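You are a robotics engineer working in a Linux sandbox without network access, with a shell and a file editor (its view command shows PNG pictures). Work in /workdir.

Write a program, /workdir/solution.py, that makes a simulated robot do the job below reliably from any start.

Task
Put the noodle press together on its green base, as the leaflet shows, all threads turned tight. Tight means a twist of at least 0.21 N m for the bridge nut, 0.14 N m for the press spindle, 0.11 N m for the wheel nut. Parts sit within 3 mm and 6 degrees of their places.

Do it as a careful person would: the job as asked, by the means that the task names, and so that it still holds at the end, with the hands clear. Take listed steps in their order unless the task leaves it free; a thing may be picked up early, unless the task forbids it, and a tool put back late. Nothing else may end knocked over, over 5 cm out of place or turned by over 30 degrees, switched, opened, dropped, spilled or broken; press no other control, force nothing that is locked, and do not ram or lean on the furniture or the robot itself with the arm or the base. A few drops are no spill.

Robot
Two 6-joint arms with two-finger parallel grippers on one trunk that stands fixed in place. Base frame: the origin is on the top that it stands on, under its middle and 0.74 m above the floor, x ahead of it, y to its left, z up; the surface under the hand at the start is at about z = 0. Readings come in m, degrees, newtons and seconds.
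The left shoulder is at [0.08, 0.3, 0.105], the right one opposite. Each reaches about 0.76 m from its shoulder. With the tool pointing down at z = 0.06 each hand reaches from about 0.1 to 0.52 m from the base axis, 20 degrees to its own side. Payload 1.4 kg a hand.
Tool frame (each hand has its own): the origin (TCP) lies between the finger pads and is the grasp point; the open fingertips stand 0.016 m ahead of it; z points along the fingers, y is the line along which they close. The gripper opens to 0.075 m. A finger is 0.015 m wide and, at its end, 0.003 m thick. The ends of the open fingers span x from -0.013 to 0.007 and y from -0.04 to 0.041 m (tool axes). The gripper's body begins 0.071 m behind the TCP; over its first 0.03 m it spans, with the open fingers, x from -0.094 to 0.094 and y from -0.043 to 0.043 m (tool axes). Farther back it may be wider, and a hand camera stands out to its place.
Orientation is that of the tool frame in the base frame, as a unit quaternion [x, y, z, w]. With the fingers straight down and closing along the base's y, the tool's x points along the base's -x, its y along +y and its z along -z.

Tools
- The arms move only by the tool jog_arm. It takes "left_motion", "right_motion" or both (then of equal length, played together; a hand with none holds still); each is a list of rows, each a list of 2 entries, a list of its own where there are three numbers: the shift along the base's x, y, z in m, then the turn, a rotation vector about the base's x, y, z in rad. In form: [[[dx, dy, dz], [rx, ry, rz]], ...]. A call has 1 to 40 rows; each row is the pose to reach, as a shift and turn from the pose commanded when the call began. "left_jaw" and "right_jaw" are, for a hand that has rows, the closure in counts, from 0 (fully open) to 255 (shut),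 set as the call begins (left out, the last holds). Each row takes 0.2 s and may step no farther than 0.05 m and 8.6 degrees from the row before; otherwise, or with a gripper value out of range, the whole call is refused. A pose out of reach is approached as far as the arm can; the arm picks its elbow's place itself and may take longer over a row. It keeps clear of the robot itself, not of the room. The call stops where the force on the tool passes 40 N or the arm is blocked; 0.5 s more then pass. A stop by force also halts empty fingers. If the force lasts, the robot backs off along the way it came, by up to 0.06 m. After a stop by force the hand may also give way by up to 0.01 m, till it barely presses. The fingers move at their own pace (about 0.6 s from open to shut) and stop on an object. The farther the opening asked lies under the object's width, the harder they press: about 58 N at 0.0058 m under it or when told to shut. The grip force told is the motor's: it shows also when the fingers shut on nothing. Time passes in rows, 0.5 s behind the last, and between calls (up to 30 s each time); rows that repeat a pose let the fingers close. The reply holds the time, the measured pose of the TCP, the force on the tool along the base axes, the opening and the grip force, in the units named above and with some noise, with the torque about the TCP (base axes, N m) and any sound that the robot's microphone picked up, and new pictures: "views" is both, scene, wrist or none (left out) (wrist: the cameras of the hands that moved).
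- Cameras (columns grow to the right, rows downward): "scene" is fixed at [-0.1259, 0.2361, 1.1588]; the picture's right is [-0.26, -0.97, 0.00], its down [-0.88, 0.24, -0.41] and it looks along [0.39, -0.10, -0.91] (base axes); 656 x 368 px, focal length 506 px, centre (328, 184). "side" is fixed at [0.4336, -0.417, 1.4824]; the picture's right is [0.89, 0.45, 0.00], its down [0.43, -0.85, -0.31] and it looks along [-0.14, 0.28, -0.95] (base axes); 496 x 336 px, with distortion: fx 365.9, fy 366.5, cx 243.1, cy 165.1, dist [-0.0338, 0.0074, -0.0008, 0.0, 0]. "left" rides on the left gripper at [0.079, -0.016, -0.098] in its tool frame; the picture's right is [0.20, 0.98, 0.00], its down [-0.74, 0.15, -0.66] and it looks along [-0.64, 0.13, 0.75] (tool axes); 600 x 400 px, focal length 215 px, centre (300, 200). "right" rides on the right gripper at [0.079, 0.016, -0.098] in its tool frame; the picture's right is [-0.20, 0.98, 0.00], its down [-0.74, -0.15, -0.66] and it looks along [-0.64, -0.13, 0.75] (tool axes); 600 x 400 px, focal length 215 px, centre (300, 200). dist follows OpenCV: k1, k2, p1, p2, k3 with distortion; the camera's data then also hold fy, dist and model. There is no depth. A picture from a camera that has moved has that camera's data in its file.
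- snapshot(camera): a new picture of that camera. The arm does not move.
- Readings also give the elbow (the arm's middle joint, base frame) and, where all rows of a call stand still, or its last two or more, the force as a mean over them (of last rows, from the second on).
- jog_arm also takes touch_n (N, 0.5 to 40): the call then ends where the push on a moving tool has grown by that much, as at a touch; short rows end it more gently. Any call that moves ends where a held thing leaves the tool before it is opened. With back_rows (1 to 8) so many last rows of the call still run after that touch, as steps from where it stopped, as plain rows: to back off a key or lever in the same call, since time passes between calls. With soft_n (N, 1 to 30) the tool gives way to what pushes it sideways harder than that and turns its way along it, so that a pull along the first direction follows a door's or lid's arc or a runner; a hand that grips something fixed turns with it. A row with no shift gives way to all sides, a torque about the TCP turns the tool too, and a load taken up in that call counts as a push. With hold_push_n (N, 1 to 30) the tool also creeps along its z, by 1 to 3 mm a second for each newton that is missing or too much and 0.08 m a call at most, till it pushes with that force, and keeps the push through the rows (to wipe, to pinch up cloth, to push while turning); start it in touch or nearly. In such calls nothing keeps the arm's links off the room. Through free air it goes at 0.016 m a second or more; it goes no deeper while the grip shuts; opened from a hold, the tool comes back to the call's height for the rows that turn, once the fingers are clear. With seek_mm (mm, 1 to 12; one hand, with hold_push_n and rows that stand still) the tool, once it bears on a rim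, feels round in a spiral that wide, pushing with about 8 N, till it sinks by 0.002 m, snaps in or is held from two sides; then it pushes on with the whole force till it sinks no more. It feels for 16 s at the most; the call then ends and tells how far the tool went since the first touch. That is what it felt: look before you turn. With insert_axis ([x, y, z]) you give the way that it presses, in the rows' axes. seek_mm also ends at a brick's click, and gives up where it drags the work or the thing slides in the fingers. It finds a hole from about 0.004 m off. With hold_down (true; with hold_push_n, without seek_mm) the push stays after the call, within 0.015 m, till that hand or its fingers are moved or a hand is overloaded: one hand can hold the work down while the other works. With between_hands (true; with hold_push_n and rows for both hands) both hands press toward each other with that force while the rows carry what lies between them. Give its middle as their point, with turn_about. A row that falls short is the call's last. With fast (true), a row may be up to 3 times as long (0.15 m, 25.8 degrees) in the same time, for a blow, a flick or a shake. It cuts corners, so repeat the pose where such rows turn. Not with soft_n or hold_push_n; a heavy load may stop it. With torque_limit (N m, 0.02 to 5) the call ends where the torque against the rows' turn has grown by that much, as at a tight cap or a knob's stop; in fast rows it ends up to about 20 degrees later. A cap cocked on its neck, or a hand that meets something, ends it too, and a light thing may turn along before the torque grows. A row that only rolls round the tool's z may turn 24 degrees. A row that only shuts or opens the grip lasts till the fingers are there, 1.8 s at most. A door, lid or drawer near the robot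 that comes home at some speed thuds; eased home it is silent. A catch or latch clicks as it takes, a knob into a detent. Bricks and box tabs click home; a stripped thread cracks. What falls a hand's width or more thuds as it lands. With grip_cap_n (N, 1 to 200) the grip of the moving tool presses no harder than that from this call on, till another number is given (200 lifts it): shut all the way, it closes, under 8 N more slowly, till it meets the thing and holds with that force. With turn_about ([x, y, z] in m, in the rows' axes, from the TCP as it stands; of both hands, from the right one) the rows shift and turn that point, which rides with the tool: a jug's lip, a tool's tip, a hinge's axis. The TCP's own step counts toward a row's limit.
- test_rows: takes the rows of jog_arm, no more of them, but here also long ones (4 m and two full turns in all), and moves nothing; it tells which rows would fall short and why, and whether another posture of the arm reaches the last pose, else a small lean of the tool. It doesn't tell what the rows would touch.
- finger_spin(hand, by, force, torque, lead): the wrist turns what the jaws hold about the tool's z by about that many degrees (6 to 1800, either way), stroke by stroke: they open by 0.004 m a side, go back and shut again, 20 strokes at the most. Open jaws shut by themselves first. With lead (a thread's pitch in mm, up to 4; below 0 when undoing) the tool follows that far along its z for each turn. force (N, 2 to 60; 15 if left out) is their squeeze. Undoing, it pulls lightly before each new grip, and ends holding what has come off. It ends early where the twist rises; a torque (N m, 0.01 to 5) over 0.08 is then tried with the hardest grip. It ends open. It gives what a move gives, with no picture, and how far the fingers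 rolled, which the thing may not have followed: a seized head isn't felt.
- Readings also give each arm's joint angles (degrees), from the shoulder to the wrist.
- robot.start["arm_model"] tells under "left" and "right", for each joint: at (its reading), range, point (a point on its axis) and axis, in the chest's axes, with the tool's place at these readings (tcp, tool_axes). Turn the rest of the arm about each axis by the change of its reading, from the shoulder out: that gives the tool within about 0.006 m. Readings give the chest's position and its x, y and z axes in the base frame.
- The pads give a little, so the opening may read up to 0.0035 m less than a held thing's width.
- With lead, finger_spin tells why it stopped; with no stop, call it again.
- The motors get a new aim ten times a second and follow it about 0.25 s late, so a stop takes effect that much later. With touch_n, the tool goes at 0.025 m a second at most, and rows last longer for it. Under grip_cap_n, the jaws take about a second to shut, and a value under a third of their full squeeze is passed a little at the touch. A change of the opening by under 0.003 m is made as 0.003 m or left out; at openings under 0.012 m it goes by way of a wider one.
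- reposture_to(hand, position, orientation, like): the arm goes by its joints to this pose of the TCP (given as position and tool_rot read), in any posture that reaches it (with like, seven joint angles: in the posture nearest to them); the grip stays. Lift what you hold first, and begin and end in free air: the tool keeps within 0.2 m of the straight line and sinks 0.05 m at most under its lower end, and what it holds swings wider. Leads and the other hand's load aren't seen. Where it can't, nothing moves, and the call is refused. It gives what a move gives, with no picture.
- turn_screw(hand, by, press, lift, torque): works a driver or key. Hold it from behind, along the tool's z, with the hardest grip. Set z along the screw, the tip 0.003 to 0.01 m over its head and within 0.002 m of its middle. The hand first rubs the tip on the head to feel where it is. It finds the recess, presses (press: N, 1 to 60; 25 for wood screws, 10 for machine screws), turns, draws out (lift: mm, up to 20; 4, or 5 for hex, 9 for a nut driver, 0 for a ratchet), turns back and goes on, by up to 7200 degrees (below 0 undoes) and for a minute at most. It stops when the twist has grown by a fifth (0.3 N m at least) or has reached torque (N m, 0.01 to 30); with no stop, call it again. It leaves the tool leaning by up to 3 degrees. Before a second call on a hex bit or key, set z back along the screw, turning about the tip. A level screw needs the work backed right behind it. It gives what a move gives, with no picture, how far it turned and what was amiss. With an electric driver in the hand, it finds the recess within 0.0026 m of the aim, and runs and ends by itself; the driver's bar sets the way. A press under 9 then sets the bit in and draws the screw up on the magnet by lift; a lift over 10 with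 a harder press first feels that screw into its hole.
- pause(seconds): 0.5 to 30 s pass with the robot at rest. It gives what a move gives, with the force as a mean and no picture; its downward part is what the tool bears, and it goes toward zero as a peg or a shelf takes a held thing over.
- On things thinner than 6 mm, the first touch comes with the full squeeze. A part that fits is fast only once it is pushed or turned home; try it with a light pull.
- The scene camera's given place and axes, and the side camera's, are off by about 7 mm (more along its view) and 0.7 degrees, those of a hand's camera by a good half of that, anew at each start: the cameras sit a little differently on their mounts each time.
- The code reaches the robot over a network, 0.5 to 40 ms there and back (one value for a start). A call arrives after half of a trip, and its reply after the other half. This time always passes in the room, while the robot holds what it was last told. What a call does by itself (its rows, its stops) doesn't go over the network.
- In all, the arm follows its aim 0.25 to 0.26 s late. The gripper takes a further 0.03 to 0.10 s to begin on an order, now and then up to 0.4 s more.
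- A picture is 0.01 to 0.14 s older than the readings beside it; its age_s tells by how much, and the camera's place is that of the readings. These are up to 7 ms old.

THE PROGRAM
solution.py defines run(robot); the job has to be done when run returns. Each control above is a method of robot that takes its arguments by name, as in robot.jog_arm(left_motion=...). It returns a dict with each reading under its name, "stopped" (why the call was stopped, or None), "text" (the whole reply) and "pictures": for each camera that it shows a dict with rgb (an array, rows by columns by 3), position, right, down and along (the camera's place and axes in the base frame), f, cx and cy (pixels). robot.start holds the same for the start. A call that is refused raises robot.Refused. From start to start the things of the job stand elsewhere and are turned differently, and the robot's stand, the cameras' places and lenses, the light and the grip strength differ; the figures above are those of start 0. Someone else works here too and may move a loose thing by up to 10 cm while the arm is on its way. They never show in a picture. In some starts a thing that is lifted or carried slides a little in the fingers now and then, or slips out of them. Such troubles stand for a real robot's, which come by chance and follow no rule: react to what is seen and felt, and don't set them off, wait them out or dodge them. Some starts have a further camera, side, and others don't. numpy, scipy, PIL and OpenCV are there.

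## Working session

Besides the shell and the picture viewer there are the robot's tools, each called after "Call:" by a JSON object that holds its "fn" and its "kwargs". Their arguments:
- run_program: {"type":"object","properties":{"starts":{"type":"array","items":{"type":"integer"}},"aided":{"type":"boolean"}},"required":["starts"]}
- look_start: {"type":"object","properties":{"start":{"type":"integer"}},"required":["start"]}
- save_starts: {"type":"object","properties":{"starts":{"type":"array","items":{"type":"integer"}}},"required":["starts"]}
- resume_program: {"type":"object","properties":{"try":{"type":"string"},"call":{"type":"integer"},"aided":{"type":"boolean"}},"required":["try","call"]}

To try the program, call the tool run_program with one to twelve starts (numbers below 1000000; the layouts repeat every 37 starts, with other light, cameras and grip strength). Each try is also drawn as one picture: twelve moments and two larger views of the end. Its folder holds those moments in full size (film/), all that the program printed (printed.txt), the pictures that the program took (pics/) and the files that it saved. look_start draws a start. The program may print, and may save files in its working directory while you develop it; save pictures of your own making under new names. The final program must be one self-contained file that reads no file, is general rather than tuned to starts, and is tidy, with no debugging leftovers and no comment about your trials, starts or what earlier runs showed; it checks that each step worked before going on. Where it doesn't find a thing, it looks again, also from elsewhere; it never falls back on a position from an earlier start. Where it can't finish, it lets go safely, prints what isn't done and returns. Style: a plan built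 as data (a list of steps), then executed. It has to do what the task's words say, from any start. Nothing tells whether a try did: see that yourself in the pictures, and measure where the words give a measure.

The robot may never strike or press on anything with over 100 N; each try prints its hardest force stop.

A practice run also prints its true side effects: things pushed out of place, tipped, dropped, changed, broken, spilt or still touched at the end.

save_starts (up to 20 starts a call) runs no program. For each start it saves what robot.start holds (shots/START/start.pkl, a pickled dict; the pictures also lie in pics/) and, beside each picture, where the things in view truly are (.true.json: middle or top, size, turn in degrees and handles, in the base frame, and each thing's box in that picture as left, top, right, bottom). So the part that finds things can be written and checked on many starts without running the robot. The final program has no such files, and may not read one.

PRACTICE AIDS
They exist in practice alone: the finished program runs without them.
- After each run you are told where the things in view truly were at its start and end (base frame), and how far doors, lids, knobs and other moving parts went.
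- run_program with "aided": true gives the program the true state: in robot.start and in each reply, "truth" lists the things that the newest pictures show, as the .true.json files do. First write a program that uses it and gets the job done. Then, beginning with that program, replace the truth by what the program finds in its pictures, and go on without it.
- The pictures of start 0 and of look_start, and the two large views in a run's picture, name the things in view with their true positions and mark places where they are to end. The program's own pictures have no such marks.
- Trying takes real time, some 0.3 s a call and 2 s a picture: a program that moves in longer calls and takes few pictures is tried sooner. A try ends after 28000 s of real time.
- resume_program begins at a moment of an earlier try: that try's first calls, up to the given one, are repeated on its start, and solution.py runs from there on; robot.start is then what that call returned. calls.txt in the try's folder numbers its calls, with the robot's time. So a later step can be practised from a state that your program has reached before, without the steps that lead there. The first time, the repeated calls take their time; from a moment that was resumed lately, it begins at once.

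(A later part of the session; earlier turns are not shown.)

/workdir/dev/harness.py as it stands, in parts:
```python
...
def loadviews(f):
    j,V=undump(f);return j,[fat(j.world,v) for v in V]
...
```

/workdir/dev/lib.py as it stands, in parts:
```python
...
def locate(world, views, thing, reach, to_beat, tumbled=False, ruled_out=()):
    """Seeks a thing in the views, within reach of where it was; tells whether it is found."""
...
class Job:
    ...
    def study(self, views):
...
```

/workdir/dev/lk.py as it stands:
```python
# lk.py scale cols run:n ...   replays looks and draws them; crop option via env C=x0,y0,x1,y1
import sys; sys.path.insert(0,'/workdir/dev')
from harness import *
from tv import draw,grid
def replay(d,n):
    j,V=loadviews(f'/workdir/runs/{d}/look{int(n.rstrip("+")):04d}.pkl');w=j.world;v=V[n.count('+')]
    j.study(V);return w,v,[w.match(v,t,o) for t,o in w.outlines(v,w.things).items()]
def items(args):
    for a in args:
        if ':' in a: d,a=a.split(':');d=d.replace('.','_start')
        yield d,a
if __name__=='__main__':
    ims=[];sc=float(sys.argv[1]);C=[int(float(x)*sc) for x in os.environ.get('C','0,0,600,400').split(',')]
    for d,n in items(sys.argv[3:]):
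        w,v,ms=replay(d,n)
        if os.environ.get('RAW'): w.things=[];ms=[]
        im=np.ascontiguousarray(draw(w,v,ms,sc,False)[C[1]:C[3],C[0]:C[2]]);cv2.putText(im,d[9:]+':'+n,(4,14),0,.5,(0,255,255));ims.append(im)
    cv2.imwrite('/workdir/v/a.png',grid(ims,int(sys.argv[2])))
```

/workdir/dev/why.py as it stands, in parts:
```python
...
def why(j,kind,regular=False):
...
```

Call:
{"fn": "run_program", "kwargs": {"starts": [5,27,31,14,19,33,1,3], "aided": true}}

```text
start 5: the program ran to its end; ended at 459 s after 230 calls; force stops 0; side effects: none; picture: runs/024_start5/film.png
truly, at the start (base frame, m): drip pan middle [0.182, 0.074, 0.009], turned 171.0 degrees; noodle sieve middle [0.216, 0.27, 0.013], turned 26.0 degrees; barrel yoke middle [0.383, 0.203, 0.008], turned -109.0 degrees; noodle die middle [0.358, -0.222, 0.007], turned 88.0 degrees; dough barrel middle [0.151, -0.554, 0.03], turned -56.0 degrees; wooden plunger middle [0.247, -0.438, 0.04], turned -41.0 degrees; thrust pad middle [0.449, -0.551, 0.009], turned 163.0 degrees; press bridge middle [0.522, 0.256, 0.012], turned -114.0 degrees; short pillar middle [0.275, -0.53, 0.028], turned 81.0 degrees; tall pillar middle [0.506, -0.193, 0.05], turned -102.0 degrees; short pillar middle [0.214, -0.277, 0.028], turned -107.0 degrees; tall pillar middle [0.353, -0.34, 0.05], turned -104.0 degrees; hand wheel middle [0.391, 0.467, 0.006], turned 1.0 degrees; bridge nut middle [0.539, -0.465, 0.01], turned 21.0 degrees; bridge nut middle [0.496, -0.271, 0.01], turned -26.0 degrees; press spindle middle [0.17, -0.061, 0.013], turned -163.0 degrees
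truly, at the end (base frame, m): drip pan middle [0.36, -0.05, 0.027], turned 133.0 degrees; noodle sieve middle [0.359, -0.05, 0.034], turned 41.0 degrees; barrel yoke middle [0.36, -0.049, 0.081], turned -90.0 degrees; noodle die middle [0.36, -0.049, 0.09], turned 128.0 degrees; dough barrel middle [0.346, -0.484, 0.025], turned -53.0 degrees; wooden plunger middle [0.247, -0.438, 0.04], turned -41.0 degrees; thrust pad middle [0.449, -0.551, 0.009], turned 163.0 degrees; press bridge middle [0.522, 0.256, 0.012], turned -114.0 degrees; short pillar middle [0.36, -0.132, 0.046], turned 139.0 degrees; tall pillar middle [0.506, -0.193, 0.05], turned -102.0 degrees; short pillar middle [0.361, 0.032, 0.046], turned -77.0 degrees; tall pillar middle [0.353, -0.34, 0.05], turned -104.0 degrees; hand wheel middle [0.391, 0.467, 0.006], turned 1.0 degrees; bridge nut middle [0.539, -0.465, 0.01], turned 21.0 degrees; bridge nut middle [0.496, -0.271, 0.01], turned -26.0 degrees; press spindle middle [0.17, -0.061, 0.013], turned -163.0 degrees

start 27: the program ran to its end; ended at 502 s after 253 calls; force stops 0; side effects: none; picture: runs/024_start27/film.png
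truly, at the start (base frame, m): drip pan middle [0.317, 0.37, 0.009], turned 139.0 degrees; noodle sieve middle [0.469, 0.537, 0.013], turned -122.0 degrees; barrel yoke middle [0.646, 0.322, 0.008], turned -136.0 degrees; noodle die middle [0.475, -0.023, 0.007], turned 67.0 degrees; dough barrel middle [0.419, -0.252, 0.03], turned 36.0 degrees; wooden plunger middle [0.102, 0.027, 0.04], turned 49.0 degrees; thrust pad middle [0.326, -0.011, 0.009], turned 3.0 degrees; press bridge middle [0.677, 0.183, 0.012], turned -138.0 degrees; short pillar middle [0.382, 0.276, 0.028], turned -125.0 degrees; tall pillar middle [0.236, 0.003, 0.05], turned -135.0 degrees; short pillar middle [0.027, -0.093, 0.028], turned -135.0 degrees; tall pillar middle [0.375, -0.121, 0.05], turned -122.0 degrees; hand wheel middle [0.808, 0.445, 0.006], turned -168.0 degrees; bridge nut middle [0.183, -0.083, 0.01], turned 134.0 degrees; bridge nut middle [0.338, -0.242, 0.01], turned 142.0 degrees; press spindle middle [0.52, 0.035, 0.013], turned 83.0 degrees
truly, at the end (base frame, m): drip pan middle [0.431, 0.135, 0.027], turned 160.0 degrees; noodle sieve middle [0.431, 0.135, 0.034], turned -128.0 degrees; barrel yoke middle [0.431, 0.134, 0.081], turned -135.0 degrees; noodle die middle [0.431, 0.133, 0.09], turned 42.0 degrees; dough barrel middle [0.364, -0.207, 0.025], turned 41.0 degrees; wooden plunger middle [0.102, 0.027, 0.04], turned 49.0 degrees; thrust pad middle [0.326, -0.011, 0.009], turned 3.0 degrees; press bridge middle [0.677, 0.183, 0.012], turned -138.0 degrees; short pillar middle [0.49, 0.192, 0.046], turned -142.0 degrees; tall pillar middle [0.236, 0.003, 0.05], turned -135.0 degrees; short pillar middle [0.373, 0.076, 0.046], turned 1.0 degrees;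 tall pillar middle [0.375, -0.121, 0.05], turned -122.0 degrees; hand wheel middle [0.808, 0.445, 0.006], turned -168.0 degrees; bridge nut middle [0.183, -0.083, 0.01], turned 134.0 degrees; bridge nut middle [0.336, -0.244, 0.01], turned 142.0 degrees; press spindle middle [0.52, 0.035, 0.013], turned 84.0 degrees

start 31: the program ran to its end; ended at 2233 s after 892 calls; force stops 0; side effects: none; picture: runs/024_start31/film.png
truly, at the start (base frame, m): drip pan middle [0.335, 0.283, 0.009], turned -108.0 degrees; noodle sieve middle [0.452, 0.541, 0.013], turned 130.0 degrees; barrel yoke middle [0.663, 0.309, 0.008], turned -136.0 degrees; noodle die middle [0.125, 0.102, 0.007], turned -114.0 degrees; dough barrel middle [0.23, 0.001, 0.03], turned 73.0 degrees; wooden plunger middle [0.101, -0.098, 0.04], turned -106.0 degrees; thrust pad middle [0.433, -0.251, 0.009], turned -1.0 degrees; press bridge middle [0.732, 0.255, 0.012], turned 34.0 degrees; short pillar middle [0.553, 0.082, 0.028], turned 49.0 degrees; tall pillar middle [0.325, -0.027, 0.05], turned -107.0 degrees; short pillar middle [0.388, -0.188, 0.028], turned 4.0 degrees; tall pillar middle [0.294, -0.096, 0.05], turned -127.0 degrees; hand wheel middle [0.51, 0.37, 0.006], turned -121.0 degrees; bridge nut middle [0.29, 0.055, 0.01], turned -156.0 degrees; bridge nut middle [0.15, -0.293, 0.01], turned -72.0 degrees; press spindle middle [0.21, -0.199, 0.013], turned -36.0 degrees
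truly, at the end (base frame, m): drip pan middle [0.432, 0.133, 0.027], turned -56.0 degrees; noodle sieve middle [0.431, 0.133, 0.034], turned 125.0 degrees; barrel yoke middle [0.431, 0.134, 0.081], turned -135.0 degrees; noodle die middle [0.431, 0.134, 0.09], turned -97.0 degrees; dough barrel middle [0.431, 0.134, 0.116], turned 89.0 degrees; wooden plunger middle [0.432, 0.134, 0.126], turned -14.0 degrees; thrust pad middle [0.431, 0.135, 0.167], turned 25.0 degrees; press bridge middle [0.431, 0.135, 0.195], turned 45.0 degrees; short pillar middle [0.49, 0.192, 0.045], turned -6.0 degrees; tall pillar middle [0.49, 0.192, 0.133], turned -72.0 degrees; short pillar middle [0.374, 0.077, 0.045], turned 20.0 degrees; tall pillar middle [0.373, 0.076, 0.133], turned -107.0 degrees; hand wheel middle [0.431, 0.135, 0.231], turned -89.0 degrees; bridge nut middle [0.489, 0.192, 0.207], turned -78.0 degrees; bridge nut middle [0.373, 0.076, 0.207], turned 131.0 degrees; press spindle middle [0.431, 0.135, 0.212], turned -75.0 degrees

start 14: the program ran to its end; ended at 2193 s after 871 calls; force stops 0; side effects: none; picture: runs/024_start14/film.png
truly, at the start (base frame, m): drip pan middle [0.193, -0.058, 0.009], turned 24.0 degrees; noodle sieve middle [0.169, 0.143, 0.013], turned 39.0 degrees; barrel yoke middle [0.205, 0.334, 0.008], turned 78.0 degrees; noodle die middle [0.281, -0.199, 0.007], turned 29.0 degrees; dough barrel middle [0.508, -0.091, 0.03], turned -99.0 degrees; wooden plunger middle [0.211, -0.293, 0.04], turned 11.0 degrees; thrust pad middle [0.501, -0.256, 0.009], turned -124.0 degrees; press bridge middle [0.504, 0.121, 0.012], turned -89.0 degrees; short pillar middle [0.419, -0.417, 0.028], turned 135.0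 degrees; tall pillar middle [0.394, -0.18, 0.05], turned -62.0 degrees; short pillar middle [0.511, -0.417, 0.028], turned 106.0 degrees; tall pillar middle [0.437, -0.259, 0.05], turned -53.0 degrees; hand wheel middle [0.378, 0.402, 0.006], turned 126.0 degrees; bridge nut middle [0.34, -0.377, 0.01], turned 41.0 degrees; bridge nut middle [0.505, -0.185, 0.01], turned -34.0 degrees; press spindle middle [0.591, -0.359, 0.013], turned -131.0 degrees
truly, at the end (base frame, m): drip pan middle [0.36, -0.001, 0.027], turned 22.0 degrees; noodle sieve middle [0.36, -0.001, 0.034], turned 12.0 degrees; barrel yoke middle [0.359, -0.001, 0.081], turned 91.0 degrees; noodle die middle [0.36, 0.0, 0.09], turned 80.0 degrees; dough barrel middle [0.36, 0.0, 0.116], turned -117.0 degrees; wooden plunger middle [0.361, 0.001, 0.126], turned 98.0 degrees; thrust pad middle [0.361, 0.0, 0.167], turned -173.0 degrees; press bridge middle [0.36, -0.001, 0.195], turned -90.0 degrees; short pillar middle [0.36, 0.082, 0.045], turned -165.0 degrees; tall pillar middle [0.36, 0.082, 0.133], turned -41.0 degrees; short pillar middle [0.36, -0.082, 0.045], turned 166.0 degrees; tall pillar middle [0.36, -0.082, 0.133], turned -24.0 degrees; hand wheel middle [0.36, -0.001, 0.231], turned 54.0 degrees; bridge nut middle [0.36, -0.082, 0.207], turned 141.0 degrees; bridge nut middle [0.359, 0.082, 0.207], turned 45.0 degrees; press spindle middle [0.36, -0.001, 0.212], turned 167.0 degrees

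start 19: the program ran to its end; ended at 501 s after 277 calls; force stops 0; side effects: none; picture: runs/024_start19/film.png
truly, at the start (base frame, m): drip pan middle [0.146, 0.082, 0.009], turned -125.0 degrees; noodle sieve middle [0.196, 0.272, 0.013], turned 176.0 degrees; barrel yoke middle [0.441, 0.072, 0.008], turned -153.0 degrees; noodle die middle [0.168, -0.588, 0.007], turned -128.0 degrees; dough barrel middle [0.175, -0.112, 0.03], turned 54.0 degrees; wooden plunger middle [0.376, -0.357, 0.04], turned 100.0 degrees; thrust pad middle [0.238, -0.325, 0.009], turned 161.0 degrees; press bridge middle [0.624, 0.204, 0.012], turned -100.0 degrees; short pillar middle [0.495, -0.157, 0.028], turned 86.0 degrees; tall pillar middle [0.469, -0.233, 0.05], turned -67.0 degrees; short pillar middle [0.281, -0.477, 0.028], turned -104.0 degrees; tall pillar middle [0.362, -0.301, 0.05], turned -101.0 degrees; hand wheel middle [0.42, 0.275, 0.006], turned -30.0 degrees; bridge nut middle [0.498, -0.343, 0.01], turned 69.0 degrees; bridge nut middle [0.296, -0.354, 0.01], turned -55.0 degrees; press spindle middle [0.546, -0.617, 0.013], turned -21.0 degrees
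truly, at the end (base frame, m): drip pan middle [0.361, -0.15, 0.027], turned -168.0 degrees; noodle sieve middle [0.361, -0.151, 0.034], turned 61.0 degrees; barrel yoke middle [0.361, -0.151, 0.081], turned -90.0 degrees; noodle die middle [0.361, -0.151, 0.09], turned -49.0 degrees; dough barrel middle [0.36, -0.151, 0.116], turned 24.0 degrees; wooden plunger middle [0.447, -0.375, 0.02], turned 75.0 degrees; thrust pad middle [0.238, -0.325, 0.009], turned 161.0 degrees; press bridge middle [0.624, 0.204, 0.012], turned -100.0 degrees; short pillar middle [0.361, -0.068, 0.046], turned 116.0 degrees; tall pillar middle [0.469, -0.233, 0.05], turned -67.0 degrees; short pillar middle [0.361, -0.232, 0.046], turned -43.0 degrees; tall pillar middle [0.362, -0.301, 0.05], turned -101.0 degrees; hand wheel middle [0.42, 0.275, 0.006], turned -30.0 degrees; bridge nut middle [0.498, -0.343, 0.01], turned 69.0 degrees; bridge nut middle [0.296, -0.354, 0.01], turned -55.0 degrees; press spindle middle [0.546, -0.617, 0.013], turned -21.0 degrees

start 33: the program ran to its end; ended at 2212 s after 866 calls; force stops 0; side effects: none; picture: runs/024_start33/film.png
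truly, at the start (base frame, m): drip pan middle [0.15, -0.184, 0.009], turned 95.0 degrees; noodle sieve middle [0.126, 0.0, 0.013], turned -25.0 degrees; barrel yoke middle [0.344, 0.013, 0.008], turned -101.0 degrees; noodle die middle [0.302, -0.444, 0.007], turned -38.0 degrees; dough barrel middle [0.411, -0.71, 0.03], turned 51.0 degrees; wooden plunger middle [0.173, -0.566, 0.04], turned 5.0 degrees; thrust pad middle [0.187, -0.73, 0.009], turned 26.0 degrees; press bridge middle [0.474, -0.034, 0.012], turned -91.0 degrees; short pillar middle [0.389, -0.421, 0.028], turned -56.0 degrees; tall pillar middle [0.481, -0.438, 0.05], turned -112.0 degrees; short pillar middle [0.516, -0.652, 0.028], turned 124.0 degrees; tall pillar middle [0.511, -0.498, 0.05], turned -109.0 degrees; hand wheel middle [0.46, 0.206, 0.006], turned 113.0 degrees; bridge nut middle [0.36, -0.631, 0.01], turned -73.0 degrees; bridge nut middle [0.108, -0.501, 0.01], turned -114.0 degrees; press spindle middle [0.581, -0.496, 0.013], turned 16.0 degrees
truly, at the end (base frame, m): drip pan middle [0.361, -0.251, 0.027], turned 42.0 degrees; noodle sieve middle [0.361, -0.25, 0.034], turned -66.0 degrees; barrel yoke middle [0.36, -0.25, 0.081], turned -90.0 degrees; noodle die middle [0.361, -0.25, 0.09], turned -8.0 degrees; dough barrel middle [0.362, -0.249, 0.116], turned 101.0 degrees; wooden plunger middle [0.362, -0.249, 0.126], turned 83.0 degrees; thrust pad middle [0.362, -0.25, 0.167], turned 98.0 degrees; press bridge middle [0.36, -0.251, 0.195], turned -90.0 degrees; short pillar middle [0.36, -0.168, 0.045], turned -26.0 degrees; tall pillar middle [0.36, -0.168, 0.133], turned -84.0 degrees; short pillar middle [0.36, -0.332, 0.045], turned 133.0 degrees; tall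 pillar middle [0.36, -0.332, 0.133], turned -89.0 degrees; hand wheel middle [0.36, -0.251, 0.231], turned 102.0 degrees; bridge nut middle [0.36, -0.168, 0.207], turned -42.0 degrees; press spindle middle [0.36, -0.251, 0.212], turned -149.0 degrees; wheel nut middle [0.36, -0.251, 0.245], turned 137.0 degrees

start 1: the program ran to its end; ended at 2365 s after 961 calls; force stops 0; side effects: none; picture: runs/024_start1/film.png
truly, at the start (base frame, m): drip pan middle [0.155, 0.016, 0.009], turned 103.0 degrees; noodle sieve middle [0.332, 0.026, 0.013], turned 1.0 degrees; barrel yoke middle [0.311, 0.166, 0.008], turned 176.0 degrees; noodle die middle [0.218, -0.339, 0.007], turned -172.0 degrees; dough barrel middle [0.179, -0.153, 0.03], turned 72.0 degrees; wooden plunger middle [0.398, -0.624, 0.04], turned 86.0 degrees; thrust pad middle [0.474, -0.571, 0.009], turned 92.0 degrees; press bridge middle [0.554, 0.165, 0.012], turned 2.0 degrees; short pillar middle [0.516, -0.277, 0.028], turned -69.0 degrees; tall pillar middle [0.465, -0.223, 0.05], turned -72.0 degrees; short pillar middle [0.511, -0.123, 0.028], turned -124.0 degrees; tall pillar middle [0.351, -0.307, 0.05], turned -75.0 degrees; hand wheel middle [0.336, 0.37, 0.006], turned 153.0 degrees; bridge nut middle [0.352, -0.516, 0.01], turned 26.0 degrees; bridge nut middle [0.222, -0.403, 0.01], turned -14.0 degrees; press spindle middle [0.367, -0.379, 0.013], turned 111.0 degrees
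truly, at the end (base frame, m): drip pan middle [0.358, -0.15, 0.027], turned 71.0 degrees; noodle sieve middle [0.358, -0.15, 0.034], turned -8.0 degrees; barrel yoke middle [0.36, -0.151, 0.081], turned 90.0 degrees; noodle die middle [0.361, -0.151, 0.09], turned -101.0 degrees; dough barrel middle [0.362, -0.151, 0.116], turned 61.0 degrees; wooden plunger middle [0.362, -0.151, 0.126], turned 143.0 degrees; thrust pad middle [0.362, -0.151, 0.167], turned 133.0 degrees; press bridge middle [0.36, -0.151, 0.195], turned -90.0 degrees; short pillar middle [0.36, -0.232, 0.045], turned -97.0 degrees; tall pillar middle [0.361, -0.068, 0.133], turned -113.0 degrees; short pillar middle [0.361, -0.069, 0.045], turned -104.0 degrees; tall pillar middle [0.36, -0.232, 0.133], turned -84.0 degrees; hand wheel middle [0.36, -0.151, 0.231], turned 12.0 degrees; bridge nut middle [0.36, -0.232, 0.207], turned 118.0 degrees; bridge nut middle [0.36, -0.068, 0.207], turned 121.0 degrees; press spindle middle [0.36, -0.151, 0.212], turned -102.0 degrees

start 3: the program ran to its end; ended at 2210 s after 860 calls; force stops 0; side effects: none; picture: runs/024_start3/film.png
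truly, at the start (base frame, m): drip pan middle [0.164, 0.414, 0.009], turned 7.0 degrees; noodle sieve middle [0.2, 0.666, 0.013], turned 20.0 degrees; barrel yoke middle [0.364, 0.481, 0.008], turned -87.0 degrees; noodle die middle [0.138, 0.154, 0.007], turned 158.0 degrees; dough barrel middle [0.098, -0.064, 0.03], turned -70.0 degrees; wooden plunger middle [0.614, -0.148, 0.04], turned 41.0 degrees; thrust pad middle [0.274, -0.128, 0.009], turned 84.0 degrees; press bridge middle [0.498, 0.526, 0.012], turned 97.0 degrees; short pillar middle [0.236, -0.065, 0.028], turned -7.0 degrees; tall pillar middle [0.34, 0.072, 0.05], turned -87.0 degrees; short pillar middle [0.109, -0.166, 0.028], turned 101.0 degrees; tall pillar middle [0.483, 0.089, 0.05], turned -93.0 degrees; hand wheel middle [0.459, 0.738, 0.006], turned -140.0 degrees; bridge nut middle [0.225, 0.133, 0.01], turned 115.0 degrees; bridge nut middle [0.338, -0.146, 0.01], turned -64.0 degrees; press spindle middle [0.391, 0.067, 0.013], turned 76.0 degrees
truly, at the end (base frame, m): drip pan middle [0.36, 0.25, 0.027], turned 3.0 degrees; noodle sieve middle [0.36, 0.249, 0.034], turned -67.0 degrees; barrel yoke middle [0.36, 0.251, 0.081], turned -90.0 degrees; noodle die middle [0.361, 0.251, 0.09], turned 177.0 degrees; dough barrel middle [0.362, 0.25, 0.116], turned 50.0 degrees; wooden plunger middle [0.362, 0.25, 0.126], turned 125.0 degrees; thrust pad middle [0.362, 0.25, 0.167], turned 125.0 degrees; press bridge middle [0.36, 0.25, 0.195], turned 90.0 degrees; short pillar middle [0.36, 0.332, 0.045], turned 63.0 degrees; tall pillar middle [0.361, 0.332, 0.133], turned -47.0 degrees; short pillar middle [0.36, 0.168, 0.045], turned -150.0 degrees; tall pillar middle [0.36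, 0.167, 0.133], turned -112.0 degrees; hand wheel middle [0.36, 0.25, 0.231], turned -175.0 degrees; bridge nut middle [0.36, 0.332, 0.207], turned -131.0 degrees; bridge nut middle [0.36, 0.168, 0.207], turned 16.0 degrees; press spindle middle [0.36, 0.25, 0.212], turned -125.0 degrees
```

```bash
cd /workdir; for d in runs/024_*; do echo == $d; grep -E "TROUBLE|TIGHT|OTHERS|FIND|FOUND|END|Error|FEEL|BASE|TOW" $d/notes.txt | cut -c1-150; done
```

```text
== runs/024_start1
164 look lr sup 0.92 base 0.83 [-1.3  0.1 -0.   0.1 -0.  -0. ]  OTHERS [('press spindle', [30.5, -75.4])]
369 look r sup 0.99 base 0.80 [-0.1 -0.8  0.1 -0.1 -0.   0. ]  OTHERS [('press spindle', [-25.9, 74.1])]
423 FEEL [28.4 28.6] [ 0.5 -2.4 28.5] -1 [-0.1, 0.3, 4.5] 0.08 25.2 57.1
426 FEEL [28.6 28.7] [ 3.4 -4.6 28.6] -2 [1.1, -1.1, 5.0] -0.08 25.2 57.2
TROUBLE press bridge: it doesn't go in
549 TIGHT 2169 [-0.1  2.8  1. ] -18 [4.2, -0.6, 2.7] 0.45 26.9 57.3
655 TIGHT 2290 [-0.4  0.   1.1] 0 [0.1, 0.1, -0.4] -0.01 39.5 0.0
685 FEEL [31.6] [ 1.2  5.1 31.6] 0 [1.1, -4.0, 6.3] -0.01 24.9 56.9
691 FEEL [13.8] [ 1.2  5.8 13.8] 1 [9.3, 10.0, 2.1] -0.01 25.2 56.8
762 TIGHT 2210 [0.6 2.5 3.5] -19 [2.6, -0.9, 1.2] 0.37 24.9 43.7
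TROUBLE hand wheel: it doesn't go in
954 TIGHT 2089 [1.4 2.4 1.1] -18 [0.6, 0.8, 0.8] 0.26 22.7 33.5
END
== runs/024_start14
122 FEEL [191.6] [  1.    0.5 191.6] 0 [-2.0, -3.1, 5.4] -0.03 22.0 56.9
492 TIGHT 2122 [1.2 1.1 0.9] -17 [-1.2, 0.5, 0.7] 0.34 26.7 42.2
599 TIGHT 2235 [-0.6 -0.4  1.4] 0 [-3.6, -1.2, -1.7] -0.06 39.7 0.1
BASE SOUGHT 1.3 [0.36 0.  ]
723 TIGHT 2183 [-0.  1.  3.] -19 [-0.5, 0.2, -0.6] 0.26 24.8 44.5
863 TIGHT 2099 [1.2 0.3 1.6] -18 [0.6, -2.0, 2.1] 0.34 22.6 31.7
END
== runs/024_start19
TROUBLE wooden plunger: it slipped out of the fingers
274 FIND
276 FOUND [ 0.412 -0.363  0.02 ] -0.0 [([0.447, -0.375, 0.02], 90, [-0.006, 0.047])]
TROUBLE wooden plunger: neither hand can take it
TROUBLE wooden plunger: neither hand can take it
TROUBLE wooden plunger: neither hand can take it
TROUBLE wooden plunger: neither hand can take it
TROUBLE wooden plunger: neither hand can take it
TROUBLE wooden plunger: neither hand can take it
TROUBLE wooden plunger: neither hand can take it
TROUBLE wooden plunger: neither hand can take it
TROUBLE wooden plunger: neither hand can take it
TROUBLE Stopped: the wooden plunger could not be fitted.  Not done: wooden plunger, thrust pad, tall pillar, tall pillar, press bridge, bridge nut, br
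END
== runs/024_start27
155 FEEL [176.1] [  0.3  -0.7 176.1] 0 [-4.1, 3.5, 7.4] 0.0 22.2 51.3
187 FEEL [138.4 138.1] [  2.5  -1.6 138.2] 0 [1.0, -0.4, 3.0] -0.01 65.9 50.6
205 look l sup 0.86 base 0.85 [-1.7  0.9  0.3  0.3  0.1  0. ]  OTHERS [('press spindle', [76.2, -17.9])]
207 look l sup 0.92 base 0.78 [-0.4  0.3  0.  -0.   0.   0. ]  OTHERS [('press spindle', [-77.7, 13.2])]
TROUBLE dough barrel: the fingers didn't get it
TROUBLE dough barrel: it isn't where it was
249 FIND
252 FOUND [ 0.342 -0.184  0.027] -0.0 [([0.364, -0.207, 0.025], 88, [-0.013, 0.064])]
TROUBLE dough barrel: neither hand can take it
TROUBLE dough barrel: neither hand can take it
TROUBLE dough barrel: neither hand can take it
TROUBLE dough barrel: neither hand can take it
TROUBLE dough barrel: neither hand can take it
TROUBLE dough barrel: neither hand can take it
TROUBLE dough barrel: neither hand can take it
TROUBLE dough barrel: neither hand can take it
TROUBLE Stopped: the dough barrel could not be fitted.  Not done: dough barrel, wooden plunger, thrust pad, tall pillar, tall pillar, press bridge, br
END
== runs/024_start3
TROUBLE noodle sieve: it isn't where it was
513 TIGHT 2093 [2.7 0.3 1.6] -18 [1.7, -1.7, 2.1] 0.5 26.9 55.5
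610 TIGHT 2152 [3.9 1.5 1.6] -17 [2.2, -2.4, 1.0] 0.5 26.7 55.5
727 TIGHT 2067 [1.6 0.4 3.6] -19 [1.2, -2.0, 1.3] 0.28 25.0 36.7
852 TIGHT 2106 [0.  0.9 1.6] -18 [1.8, -2.5, 2.0] 0.34 22.7 26.4
END
== runs/024_start31
184 FEEL [139.2 138.4] [ -0.   -1.8 138.8] 0 [1.3, -2.1, 2.8] -0.04 66.0 57.7
248 FEEL [7.8] [ 4.  -3.2  7.8] 0 [-1.0, -0.2, 4.7] -0.01 52.7 58.0
368 FEEL [127.2] [  0.1  -0.8 127.2] 0 [-3.0, 1.8, 6.4] 0.02 22.3 58.1
380 TOW left [0.734 0.258] [0.623 0.303]
392 FIND
394 FOUND [ 0.641  0.267 -0.   ] 1.0 [([0.64, 0.265, 0.012], 0, [0.0, 0.024])]
519 TIGHT 2103 [2.  0.9 3.4] -18 [2.3, -2.3, 2.8] 0.32 27.1 35.0
647 TIGHT 2191 [3.6 0.3 1.7] -18 [-1.0, 0.7, 0.1] 0.35 26.9 57.8
737 TIGHT 2096 [0.8 0.6 3.8] -19 [1.6, -3.0, -0.1] 0.27 25.1 32.7
TROUBLE hand wheel: it isn't where it was
884 TIGHT 2107 [2.3 0.4 0.7] -18 [-1.5, 0.7, -3.2] 0.31 22.8 46.2
END
== runs/024_start33
465 TIGHT 2181 [0.9 2.4 2.3] -18 [-1.1, -1.5, 1.4] 0.41 26.6 50.8
546 TIGHT 2111 [1.6 0.7 1.1] -17 [0.0, -2.2, 1.1] 0.44 26.6 51.4
662 TIGHT 2066 [1.4 1.5 5. ] -18 [1.0, -1.5, 1.5] 0.25 24.8 29.8
TROUBLE hand wheel: it isn't where it was
TROUBLE wheel nut: the thread has not caught
859 TIGHT 2098 [2.1 1.3 1.4] -18 [1.7, -1.5, 1.4] 0.35 22.6 51.4
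END
== runs/024_start5
176 FEEL [63.5 64.3] [ 0.2 -0.7 63.9] 1 [1.5, 1.9, 2.6] -0.66 66.2 45.8
180 FEEL [3.7 3.6] [-1.4 -0.5  3.7] 1 [0.1, 2.1, 2.8] -0.69 66.2 46.3
TROUBLE dough barrel: it slipped out of the fingers
227 FIND
229 FOUND [ 0.345 -0.484  0.06 ] -1.0 [([0.346, -0.484, 0.025], 88, [-0.013, 0.064])]
TROUBLE dough barrel: neither hand can take it
TROUBLE dough barrel: neither hand can take it
TROUBLE dough barrel: neither hand can take it
TROUBLE dough barrel: neither hand can take it
TROUBLE dough barrel: neither hand can take it
TROUBLE dough barrel: neither hand can take it
TROUBLE dough barrel: neither hand can take it
TROUBLE dough barrel: neither hand can take it
TROUBLE dough barrel: neither hand can take it
TROUBLE Stopped: the dough barrel could not be fitted.  Not done: dough barrel, wooden plunger, thrust pad, tall pillar, tall pillar, press bridge, br
END
```

```bash
cd /workdir; export OMP_NUM_THREADS=1; cat dev/calls.py; for s in 5 27; do echo == $s; sed -n '/STEP 6/,$p' runs/024_start$s/notes.txt | head -22 | cut -c1-150; done; sed -n '/STEP 7/,$p' runs/024_start19/notes.txt | head -14 | cut -c1-150; cd dev; python calls.py 024.5 220 228; python calls.py 024.27 233 246;  python calls.py 024.19 267 275
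```

```text
# calls.py run.start a b
import sys; sys.path.insert(0,'/workdir/dev')
from harness import *
L=readlog(sys.argv[1].replace('.','_start'));t=0
for n,name,k,r in L:
    if 'time' not in r: continue
    if int(sys.argv[2])<=n<=int(sys.argv[3]) and (len(sys.argv)<5 or n%int(sys.argv[4])==int(sys.argv[2])%int(sys.argv[4])):
        h='left' if 'left_motion' in k else 'right';m=np.array(k.get(h+'_motion',[[[0]*3]*2]))
        print(n,h[0],len(m),round(r['time']-t,1),six(m[-1].ravel())[[0,1,2,5]],mm(r[h+'_position']),'F',r[h+'_force'],'Tz',r[h+'_torque'][2],mm(r[h+'_gripper_width']),r[h+'_finger_force'],*[f'{a[-5:]}={v if not isinstance(v,float) else round(v,2)}' for a,v in k.items() if 'motion' not in a],'' if r.get('views') or 'views' in k else extra(r)[:80])
    t=r['time']
== 5
STEP 6 dough barrel
216 choose right 30 
220 look r sup 0.93 base -1.00 [ 0.2  1.3  0.  -0.2 -0.2  0. ] 
222 look r sup 0.93 base -1.00 [ 0.3  0.1 -0.  -0.1 -0.1  0. ] 
226 look r sup 0.94 base -1.00 [ 0.3 -0.1  0.3 -0.1  1.6  0.5] 
226 STATE picked 53.2 t=447
227 !! stopped in row 7 (right hand): the held thing left the tool; the commanded pose is now the measured one
TROUBLE dough barrel: it slipped out of the fingers
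227 FIND
227 STATE find t=450
229 look r sup -1.00 base 0.77 [-0.   0.3 -0.1  0.   0.  -0. ] 
229 FOUND [ 0.345 -0.484  0.06 ] -1.0 [([0.346, -0.484, 0.025], 88, [-0.013, 0.064])]
TROUBLE dough barrel: neither hand can take it
TROUBLE dough barrel: neither hand can take it
TROUBLE dough barrel: neither hand can take it
TROUBLE dough barrel: neither hand can take it
TROUBLE dough barrel: neither hand can take it
TROUBLE dough barrel: neither hand can take it
TROUBLE dough barrel: neither hand can take it
TROUBLE dough barrel: neither hand can take it
TROUBLE dough barrel: neither hand can take it
TROUBLE Stopped: the dough barrel could not be fitted.  Not done: dough barrel, wooden plunger, thrust pad, tall pillar, tall pillar, press bridge, br
== 27
STEP 6 dough barrel
227 choose left 55 
232 look l sup 0.88 base -1.00 [ 0.5 -0.5 -0.1 -0.2 -0.1  0. ] 
234 look l sup 0.91 base -1.00 [-0.2  0.3 -0.  -0.2 -0.1 -0. ] 
245 look l sup 0.00 base -1.00 [0. 0. 0. 0. 0. 0.] 
TROUBLE dough barrel: the fingers didn't get it
245 choose left 55 
248 look l sup 0.00 base -1.00 [0. 0. 0. 0. 0. 0.] 
TROUBLE dough barrel: it isn't where it was
249 FIND
249 STATE find t=485
252 look r sup -1.00 base 0.84 [-0.4 -0.4 -0.  -0.   0.   0. ] 
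252 FOUND [ 0.342 -0.184  0.027] -0.0 [([0.364, -0.207, 0.025], 88, [-0.013, 0.064])]
TROUBLE dough barrel: neither hand can take it
TROUBLE dough barrel: neither hand can take it
TROUBLE dough barrel: neither hand can take it
TROUBLE dough barrel: neither hand can take it
TROUBLE dough barrel: neither hand can take it
TROUBLE dough barrel: neither hand can take it
TROUBLE dough barrel: neither hand can take it
TROUBLE dough barrel: neither hand can take it
TROUBLE Stopped: the dough barrel could not be fitted.  Not done: dough barrel, wooden plunger, thrust pad, tall pillar, tall pillar, press bridge, br
STEP 7 wooden plunger
260 choose right 35 
265 look r sup 0.95 base -1.00 [-0.4  0.2  0.   0.   0.1  0. ] 
267 look r sup 0.97 base -1.00 [ 0.1 -0.4 -0.1 -0.   0.   0. ] 
273 look r sup 0.96 base -1.00 [ 0.2 -0.2 -0.6 -0.1  0.4  0.2] 
273 STATE picked 39.2 t=489
274 !! stopped in row 6 (right hand): the held thing left the tool; the commanded pose is now the measured one
TROUBLE wooden plunger: it slipped out of the fingers
274 FIND
274 STATE find t=491
276 look r sup -1.00 base 0.85 [-0.1 -0.1  0.   0.   0.   0. ] 
276 FOUND [ 0.412 -0.363  0.02 ] -0.0 [([0.447, -0.375, 0.02], 90, [-0.006, 0.047])]
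TROUBLE wooden plunger: neither hand can take it
TROUBLE wooden plunger: neither hand can take it
220 r 1 0.8 [0. 0. 0. 0.] [ 142. -567.  107.] F [0.4, -0.1, 1.0] Tz 0.0 71.8 0.0 views=wrist 
221 r 5 1.6 [ -0.5   0.6 -38.   -0.5] [ 141.1 -566.4   71.3] F [-0.1, -0.8, 1.1] Tz 0.02 71.8 0.1 
222 r 1 0.8 [0. 0. 0. 0.] [ 141.1 -566.3   71.3] F [0.5, -0.1, 0.0] Tz -0.04 71.8 0.0 views=wrist 
223 r 4 1.5 [  0.6   0.2 -17.5   0.3] [ 141.8 -567.1   53.9] F [-1.2, 0.2, 0.2] Tz 0.03 71.8 0.0 
224 r 1 1.4 [0. 0. 0. 0.] [ 141.4 -566.8   53.4] F [-0.1, -0.2, 2.0] Tz 0.04 53.2 52.2 cap_n=200 t_jaw=255 
225 r 6 1.8 [ 0.5  0.7 49.3  0. ] [ 139.4 -559.    91. ] F [-0.4, -0.4, -2.5] Tz -0.02 53.2 52.2 
226 r 1 0.7 [0. 0. 0. 0.] [ 139.4 -559.1   91. ] F [0.8, -0.7, -3.4] Tz -0.02 53.2 51.8 views=wrist 
227 r 32 2.3 [213.8 518.9  81.   80.8] [ 296.6 -514.9  162.3] F [-1.3, 0.0, -2.8] Tz 0.04 0.0 39.3 stopped in row 7 (right hand): the held thing left the tool; the commanded pose 
228 r 14 3.5 [-38.5 -95.6  87.5  70.7] [ 258.2 -609.3  249.5] F [-0.2, 1.5, -0.7] Tz -0.03 0.0 40.0 
233 l 5 1.7 [  2.9   2.2 -43.6   0.6] [ 410.7 -258.2   77.5] F [-2.0, 1.3, 0.1] Tz 0.01 71.8 0.1 
234 l 1 0.7 [0. 0. 0. 0.] [ 410.7 -258.2   77.7] F [0.0, 0.1, 1.0] Tz 0.01 71.8 0.1 views=wrist 
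235 l 4 1.5 [ -0.7   0.8 -15.1  -0. ] [ 410.5 -256.2   61.6] F [0.2, -0.3, -0.9] Tz 0.01 71.8 0.0 
236 l 1 0.7 [-0.7 -1.2  0.7 -0.1] [ 410.3 -256.7   59.2] F [0.0, -0.1, 0.5] Tz 0.01 71.8 0.1 
237 l 1 0.7 [-0.4 -0.8  3.1 -0.1] [ 410.1 -256.9   58.7] F [-0.4, -0.9, 0.3] Tz -0.03 71.8 0.1 
238 l 1 0.8 [-0.3 -0.4  3.6 -0.1] [ 410.  -256.2   59.1] F [-1.9, 3.2, -0.8] Tz 0.02 71.8 0.0 
239 l 1 0.7 [-0.2 -1.2  3.1 -0.1] [ 409.2 -257.5   61.5] F [0.6, -2.2, 0.1] Tz -0.01 71.8 0.0 
240 l 1 1.5 [0. 0. 0. 0.] [ 409.  -257.1   61. ] F [-0.3, 0.2, 0.4] Tz 0.0 53.4 51.3 cap_n=200 t_jaw=255 
241 l 6 1.7 [ 0.   0.8 49.5 -0. ] [ 405.  -250.3   84.2] F [-0.8, 0.5, -2.8] Tz 0.01 52.6 48.7 
242 l 1 0.8 [0. 0. 0. 0.] [ 404.8 -250.5   84.2] F [0.0, -0.1, -3.2] Tz 0.03 52.6 48.0 
243 l 1 0.9 [0. 0. 0. 0.] [ 407.3 -253.5   91. ] F [-1.2, 0.8, -0.4] Tz -0.02 71.8 0.0 t_jaw=10 
244 l 4 1.4 [ 1.8 -3.4 19.7  0. ] [ 410.7 -260.2  127.5] F [0.2, -0.4, -0.1] Tz -0.01 71.8 0.1 
245 l 1 0.7 [0. 0. 0. 0.] [ 410.8 -260.2  127.5] F [0.3, -0.9, -0.4] Tz 0.01 71.8 0.1 views=wrist 
246 l 1 1.0 [0. 0. 0. 0.] [ 410.8 -260.2  127.5] F [0.1, -0.4, -0.3] Tz 0.0 71.8 0.0 t_jaw=10 
267 r 1 0.7 [0. 0. 0. 0.] [ 371.9 -359.1   93. ] F [0.4, 0.2, 0.4] Tz -0.04 58.0 0.0 views=wrist 
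268 r 4 1.5 [  1.9   3.1 -13.4   0.4] [ 373.8 -357.5   80.4] F [-0.6, -0.2, 0.4] Tz 0.01 58.0 0.0 
269 r 1 0.8 [ 0.1  1.7 -0.8  0.2] [ 373.8 -354.9   77.1] F [2.1, 0.7, 0.3] Tz 0.03 58.0 0.0 
270 r 1 0.7 [ 0.2 -0.9  2.5 -0.1] [ 374.1 -356.4   78. ] F [-0.5, -0.4, -1.0] Tz 0.02 58.0 0.0 
271 r 1 1.5 [0. 0. 0. 0.] [ 373.9 -356.    78. ] F [0.1, 1.0, -0.3] Tz -0.02 39.2 57.2 cap_n=200 t_jaw=255 
272 r 7 1.9 [ 0.2  0.2 62.7  0.1] [ 370.8 -354.3  135.6] F [0.3, -0.9, -1.4] Tz 0.03 39.2 57.2 
273 r 1 0.8 [0. 0. 0. 0.] [ 370.6 -354.5  135.3] F [1.0, -1.1, -1.6] Tz 0.02 39.2 57.0 views=wrist 
274 r 37 2.0 [-10.  202.3 109.1  79.9] [ 362.1 -361.9  228.9] F [0.9, 0.5, -0.3] Tz -0.06 0.0 43.3 stopped in row 6 (right hand): the held thing left the tool; the commanded pose 
275 r 17 4.1 [  1.8 -88.5 -30.9  77.8] [ 364.  -450.2  197.3] F [-0.7, 0.0, 0.4] Tz -0.02 0.0 43.4 
```

```bash
cd /workdir; export OMP_NUM_THREADS=1; sed -n 1,46p src/20_shapes.py; sed -n '/^FINGER =/,/^def bounding_ball/p' src/20_shapes.py; cd dev; python - <<'E'
from why import *
for d,n,k in (('024_start19','0276','wooden plunger'),('024_start27','0252','dough barrel')):
    j,V=loadviews(f'/workdir/runs/{d}/look{n}.pkl');w=j.world;t=w.the(k);j.study(V);locate(w,V,t,NEARBY,0.6,True);why(j,k,True)
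E
cd ..; RAW=1 python dev/lk.py 0.9 3 024.5:229 024.27:252 024.19:276
```

```text
# ---------------------------------------------------------------- the things

Piece = namedtuple("Piece", "colour x half radius low high bevel bore")


def tube(colour, radius, low, high, bevel=0.8, bore=0.0, x=0.0):
    """A round piece about the z axis; sizes in mm."""
    return Piece(colour, x * MM, None, radius * MM, low * MM, high * MM, bevel * MM, bore * MM)


def slab(colour, half_x, half_y, low, high, bevel=0.8, x=0.0):
    return Piece(colour, x * MM, (half_x * MM, half_y * MM), 0.0, low * MM, high * MM, bevel * MM, 0.0)


def holes(height):
    """The mouths of the two holes for the rods."""
    return [tube("hole", 4.85, height, height + 0.1, 0, x=x) for x in (ROD_X, -ROD_X)]


ROD_X = 82.3
SHAPES = {
    "base": [slab("green", 109.6, 69.5, 4, 17.6, 2.5), tube("green", 56, 16, 22, bore=53),
             tube("steel", 3.95, 18, 211.5, 2, x=ROD_X), tube("steel", 3.95, 18, 211.5, 2, x=-ROD_X)],
    "drip pan": [tube("rim", 51.9, 0, 16, bore=49.5)],
    "noodle sieve": [tube("rim", 47.5, 0, 25.5, bore=44.9)],
    "short pillar": [tube("dark", 11.62, 0, 54.8, 0.5)],
    "tall pillar": [tube("dark", 11.62, 0, 99.6, 0.5)],
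    "barrel yoke": [slab("green", 96.95, 14.95, 0, 9.4, 0.2), tube("green", 34.7, 0, 10, 0.5, bore=21),
                    tube("green", 32.6, 8, 15.8, 1.4, bore=28), *holes(9.45)],
    "noodle die": [tube("brass", 27.4, 0, 13.7, 1.3)],
    "dough barrel": [tube("brass", 23.9, 0, 15, 1.2), tube("brass", 25.25, 12, 58, 0.2), tube("brass", 27.2, 54, 60, 0.3)],
    "wooden plunger": [tube("wood", 20.25, 0, 78.5, 1.4)],
    "thrust pad": [tube("brass", 9.6, 0, 17.6, 1.5)],
    "press bridge": [slab("green", 96.95, 14.95, 0, 13.4, 0.2), tube("brass", 13.1, 12.8, 23.5, 0.5), *holes(13.45)],
    "bridge nut": [tube("brass", 14, 0, 19.9, 1.9)],
    "press spindle": [tube("steel", 4.8, 0, 32), tube("steel", 12.9, 29.5, 49, 1.3), tube("steel", 6.8, 47, 57.5),
                      tube("steel", 2.9, 56, 71)],
    "hand wheel": [tube("red", 45.5, 0, 11.6, 4.3, bore=36)],
    "wheel nut": [tube("dark", 11.8, 0, 15.8, 2.3)],
    "wooden block": [tube("wood", 27.7, 0, 36, 0.5)],
    "leaflet": [slab("", 152, 215, -5, 3, x=150), slab("", 60, 215, -160, 0, x=80)],
    "wall": [slab("", 50, 900, 0, 900, x=520)],
    "foot plate": [slab("", 37, 101, 0, 18)],
    "mast foot": [tube("", 57, 0, 90)],
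}

FINGER = np.array([(8.3, 23.3, -70), (8.3, 23.3, -53), (8, 1.6, 13.5), (7, 0, 13.5), (-6, -1, 10), (-70, 0, -66),
                   (8.3, 0, -70), (-70, 23, -70)])
GRIPPER_BLOCKS = [(1, FINGER), (-1, FINGER * [1, -1, 1]),
                  (1, np.array([(x, y, z) for x in (-25, 8.3) for y in (-35.5, 23) for z in (-72, -65)])),
                  (0, np.array([(x, y, z) for x in (-80, 0.8) for y in (-42, 42) for z in (-105, -71.5)]))]


def on_gripper(hand, points, slide, opening):
    """Points of the tables above in the tool's frame."""
    return (np.asarray(points) * MM + [0, slide * opening / 2, 0]) * [1, SIDE[hand], 1]


def gripper_contour(hand, opening):
    """Points on the gripper's outline and the outline's direction there."""
    points, tangents = [], []
    for slide, lines in GRIPPER_OUTLINE.items():
        for line in lines:
            corners = on_gripper(hand, line, slide, opening)
            for a, b in zip(corners, corners[1:]):
                for share in np.linspace(0.15, 0.85, int(np.clip(length(b - a) / 0.003, 4, 12))):
                    points.append(a + share * (b - a))
                    tangents.append(unit(b - a) * SIDE[hand])
    return np.array(points), np.array(tangents)


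def upright_edges(piece, eye):
    """Where a piece's sides turn away from the eye: a point inside the bevel, and the normal."""
    if piece.half:
        for corner in np.array([(1, 1, 0), (1, -1, 0), (-1, 1, 0), (-1, -1, 0)]):
            core = corner * (np.r_[piece.half, 0] - piece.bevel)
            if np.prod(((eye - core) * corner)[:2]) < 0:
                yield core, unit(corner * np.abs(eye - core)[[1, 0, 2]])
    elif length(eye) > 1.1 * piece.radius:
        for sign in (1, -1):
            normal = turn(2, sign * np.arccos(piece.radius / length(eye)))[:3, :3] @ unit(eye)
            yield normal * (piece.radius - piece.bevel), normal


def piece_contour(piece, eye, spacing):
    """Points on a piece's outline as seen from the eye, and the surface normals there."""
    bevel, centre = piece.bevel, np.array([piece.x, 0, 0])
    if piece.half:
        rim, outward = [], []
        for axis in (0, 1):
            along = piece.half[1 - axis] - 2 * bevel
            for sign in (1, -1):
                side = np.zeros((int(np.clip(2 * along / spacing, 3, 30)), 3))
                outward.append(side + sign * np.eye(3)[axis])
                side[:, axis] = sign * (piece.half[axis] - bevel)
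                side[:, 1 - axis] = np.linspace(-along, along, len(side) + 2)[1:-1]
                rim.append(side)
        rim, outward = np.vstack(rim), np.vstack(outward)
    else:
        angles = np.linspace(0, 2 * np.pi, int(np.clip(2 * np.pi * piece.radius / spacing, 12, 64)), endpoint=False)
        outward = np.c_[np.cos(angles), np.sin(angles), 0 * angles]
        rim = centre + outward * (piece.radius - bevel)
        if piece.colour in ("rim", "hole"):
            return centre + outward * (piece.radius + (piece.bore or piece.radius)) / 2 + piece.high * UP, outward
    points, normals = [], []
    for height, face in ((piece.high - bevel, UP), (piece.low + bevel, -UP)):
        core = rim + height * UP
        sideways, upward = ((eye - core) * outward).sum(1), (eye - core) @ face
        on = sideways * upward < 0
        points.append(core[on])
        normals.append(unit(np.abs(upward[on, None]) * outward[on] + np.abs(sideways[on, None]) * face))
    count = int(np.clip((piece.high - piece.low) * length(unit(eye - centre)[:2]) / spacing, 1, 30))
    heights = np.linspace(piece.low + bevel, piece.high - bevel, 2 * count + 1)[1::2]
    for core, normal in upright_edges(piece, (eye - centre) * [1, 1, 0]):
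        points.append(centre + core + heights[:, None] * UP)
        normals.append(np.tile(normal, (count, 1)))
    normals = np.vstack(normals)
    return np.vstack(points) + bevel * normals, normals


def piece_entry(piece, eye, points):
    """Where rays from the eye (0) through the points (1) enter the piece; inf where they miss."""
    rays = points - eye
    rays = np.where(np.abs(rays) < 1e-9, 1e-9, rays)
    bounds = [(2, piece.low, piece.high)]
    if piece.half:
        bounds += [(0, piece.x - piece.half[0], piece.x + piece.half[0]), (1, -piece.half[1], piece.half[1])]
        enter, leave = np.zeros(len(rays)), np.full(len(rays), np.inf)
    else:
        start = eye[:2] - [piece.x, 0]
        a, b = (rays[:, :2] ** 2).sum(1), rays[:, :2] @ start
        root = np.sqrt(np.maximum(b * b - a * (start @ start - piece.radius**2), 0))
        enter, leave = np.maximum((-b - root) / a, 0), (-b + root) / a
    for axis, low, high in bounds:
        first, second = (low - eye[axis]) / rays[:, axis], (high - eye[axis]) / rays[:, axis]
        enter = np.maximum(enter, np.minimum(first, second))
        leave = np.minimum(leave, np.maximum(first, second))
    return np.where(enter < leave, enter, np.inf)


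def piece_distance(piece, points):
    """Signed distance of points from a piece."""
    if piece.half:
        gaps = [np.abs(points[..., 0] - piece.x) - piece.half[0], np.abs(points[..., 1]) - piece.half[1]]
    else:
        out = np.hypot(points[..., 0] - piece.x, points[..., 1])
        gaps = [np.maximum(out - piece.radius, piece.bore - out) if piece.bore else out - piece.radius]
    gaps = np.stack(gaps + [np.maximum(points[..., 2] - piece.high, piece.low - points[..., 2])])
    return np.sqrt((np.maximum(gaps, 0) ** 2).sum(0)) + np.minimum(gaps.max(0), 0)


def height_of(kind):
    return max(piece.high for piece in SHAPES[kind])


@lru_cache(None)
def bounding_ball(kind):
wooden plunger [ 0.45  -0.373  0.02 ] axis [ 0.97 -0.26 -0.  ] [('wooden block', 96), ('bridge nut', 59), ('tall pillar', 114)] room 9.6
  
dough barrel [ 0.363 -0.206  0.027] axis [ 0.69 -0.72 -0.  ] [('wooden block', 97), ('tall pillar', 88), ('bridge nut', 45)] room 6.5
   ('r', 35, [7.0, -2.0], [2.0, 40.0]) ('r', 45, [-1.0, -10.0], [2.0, 32.0])
```

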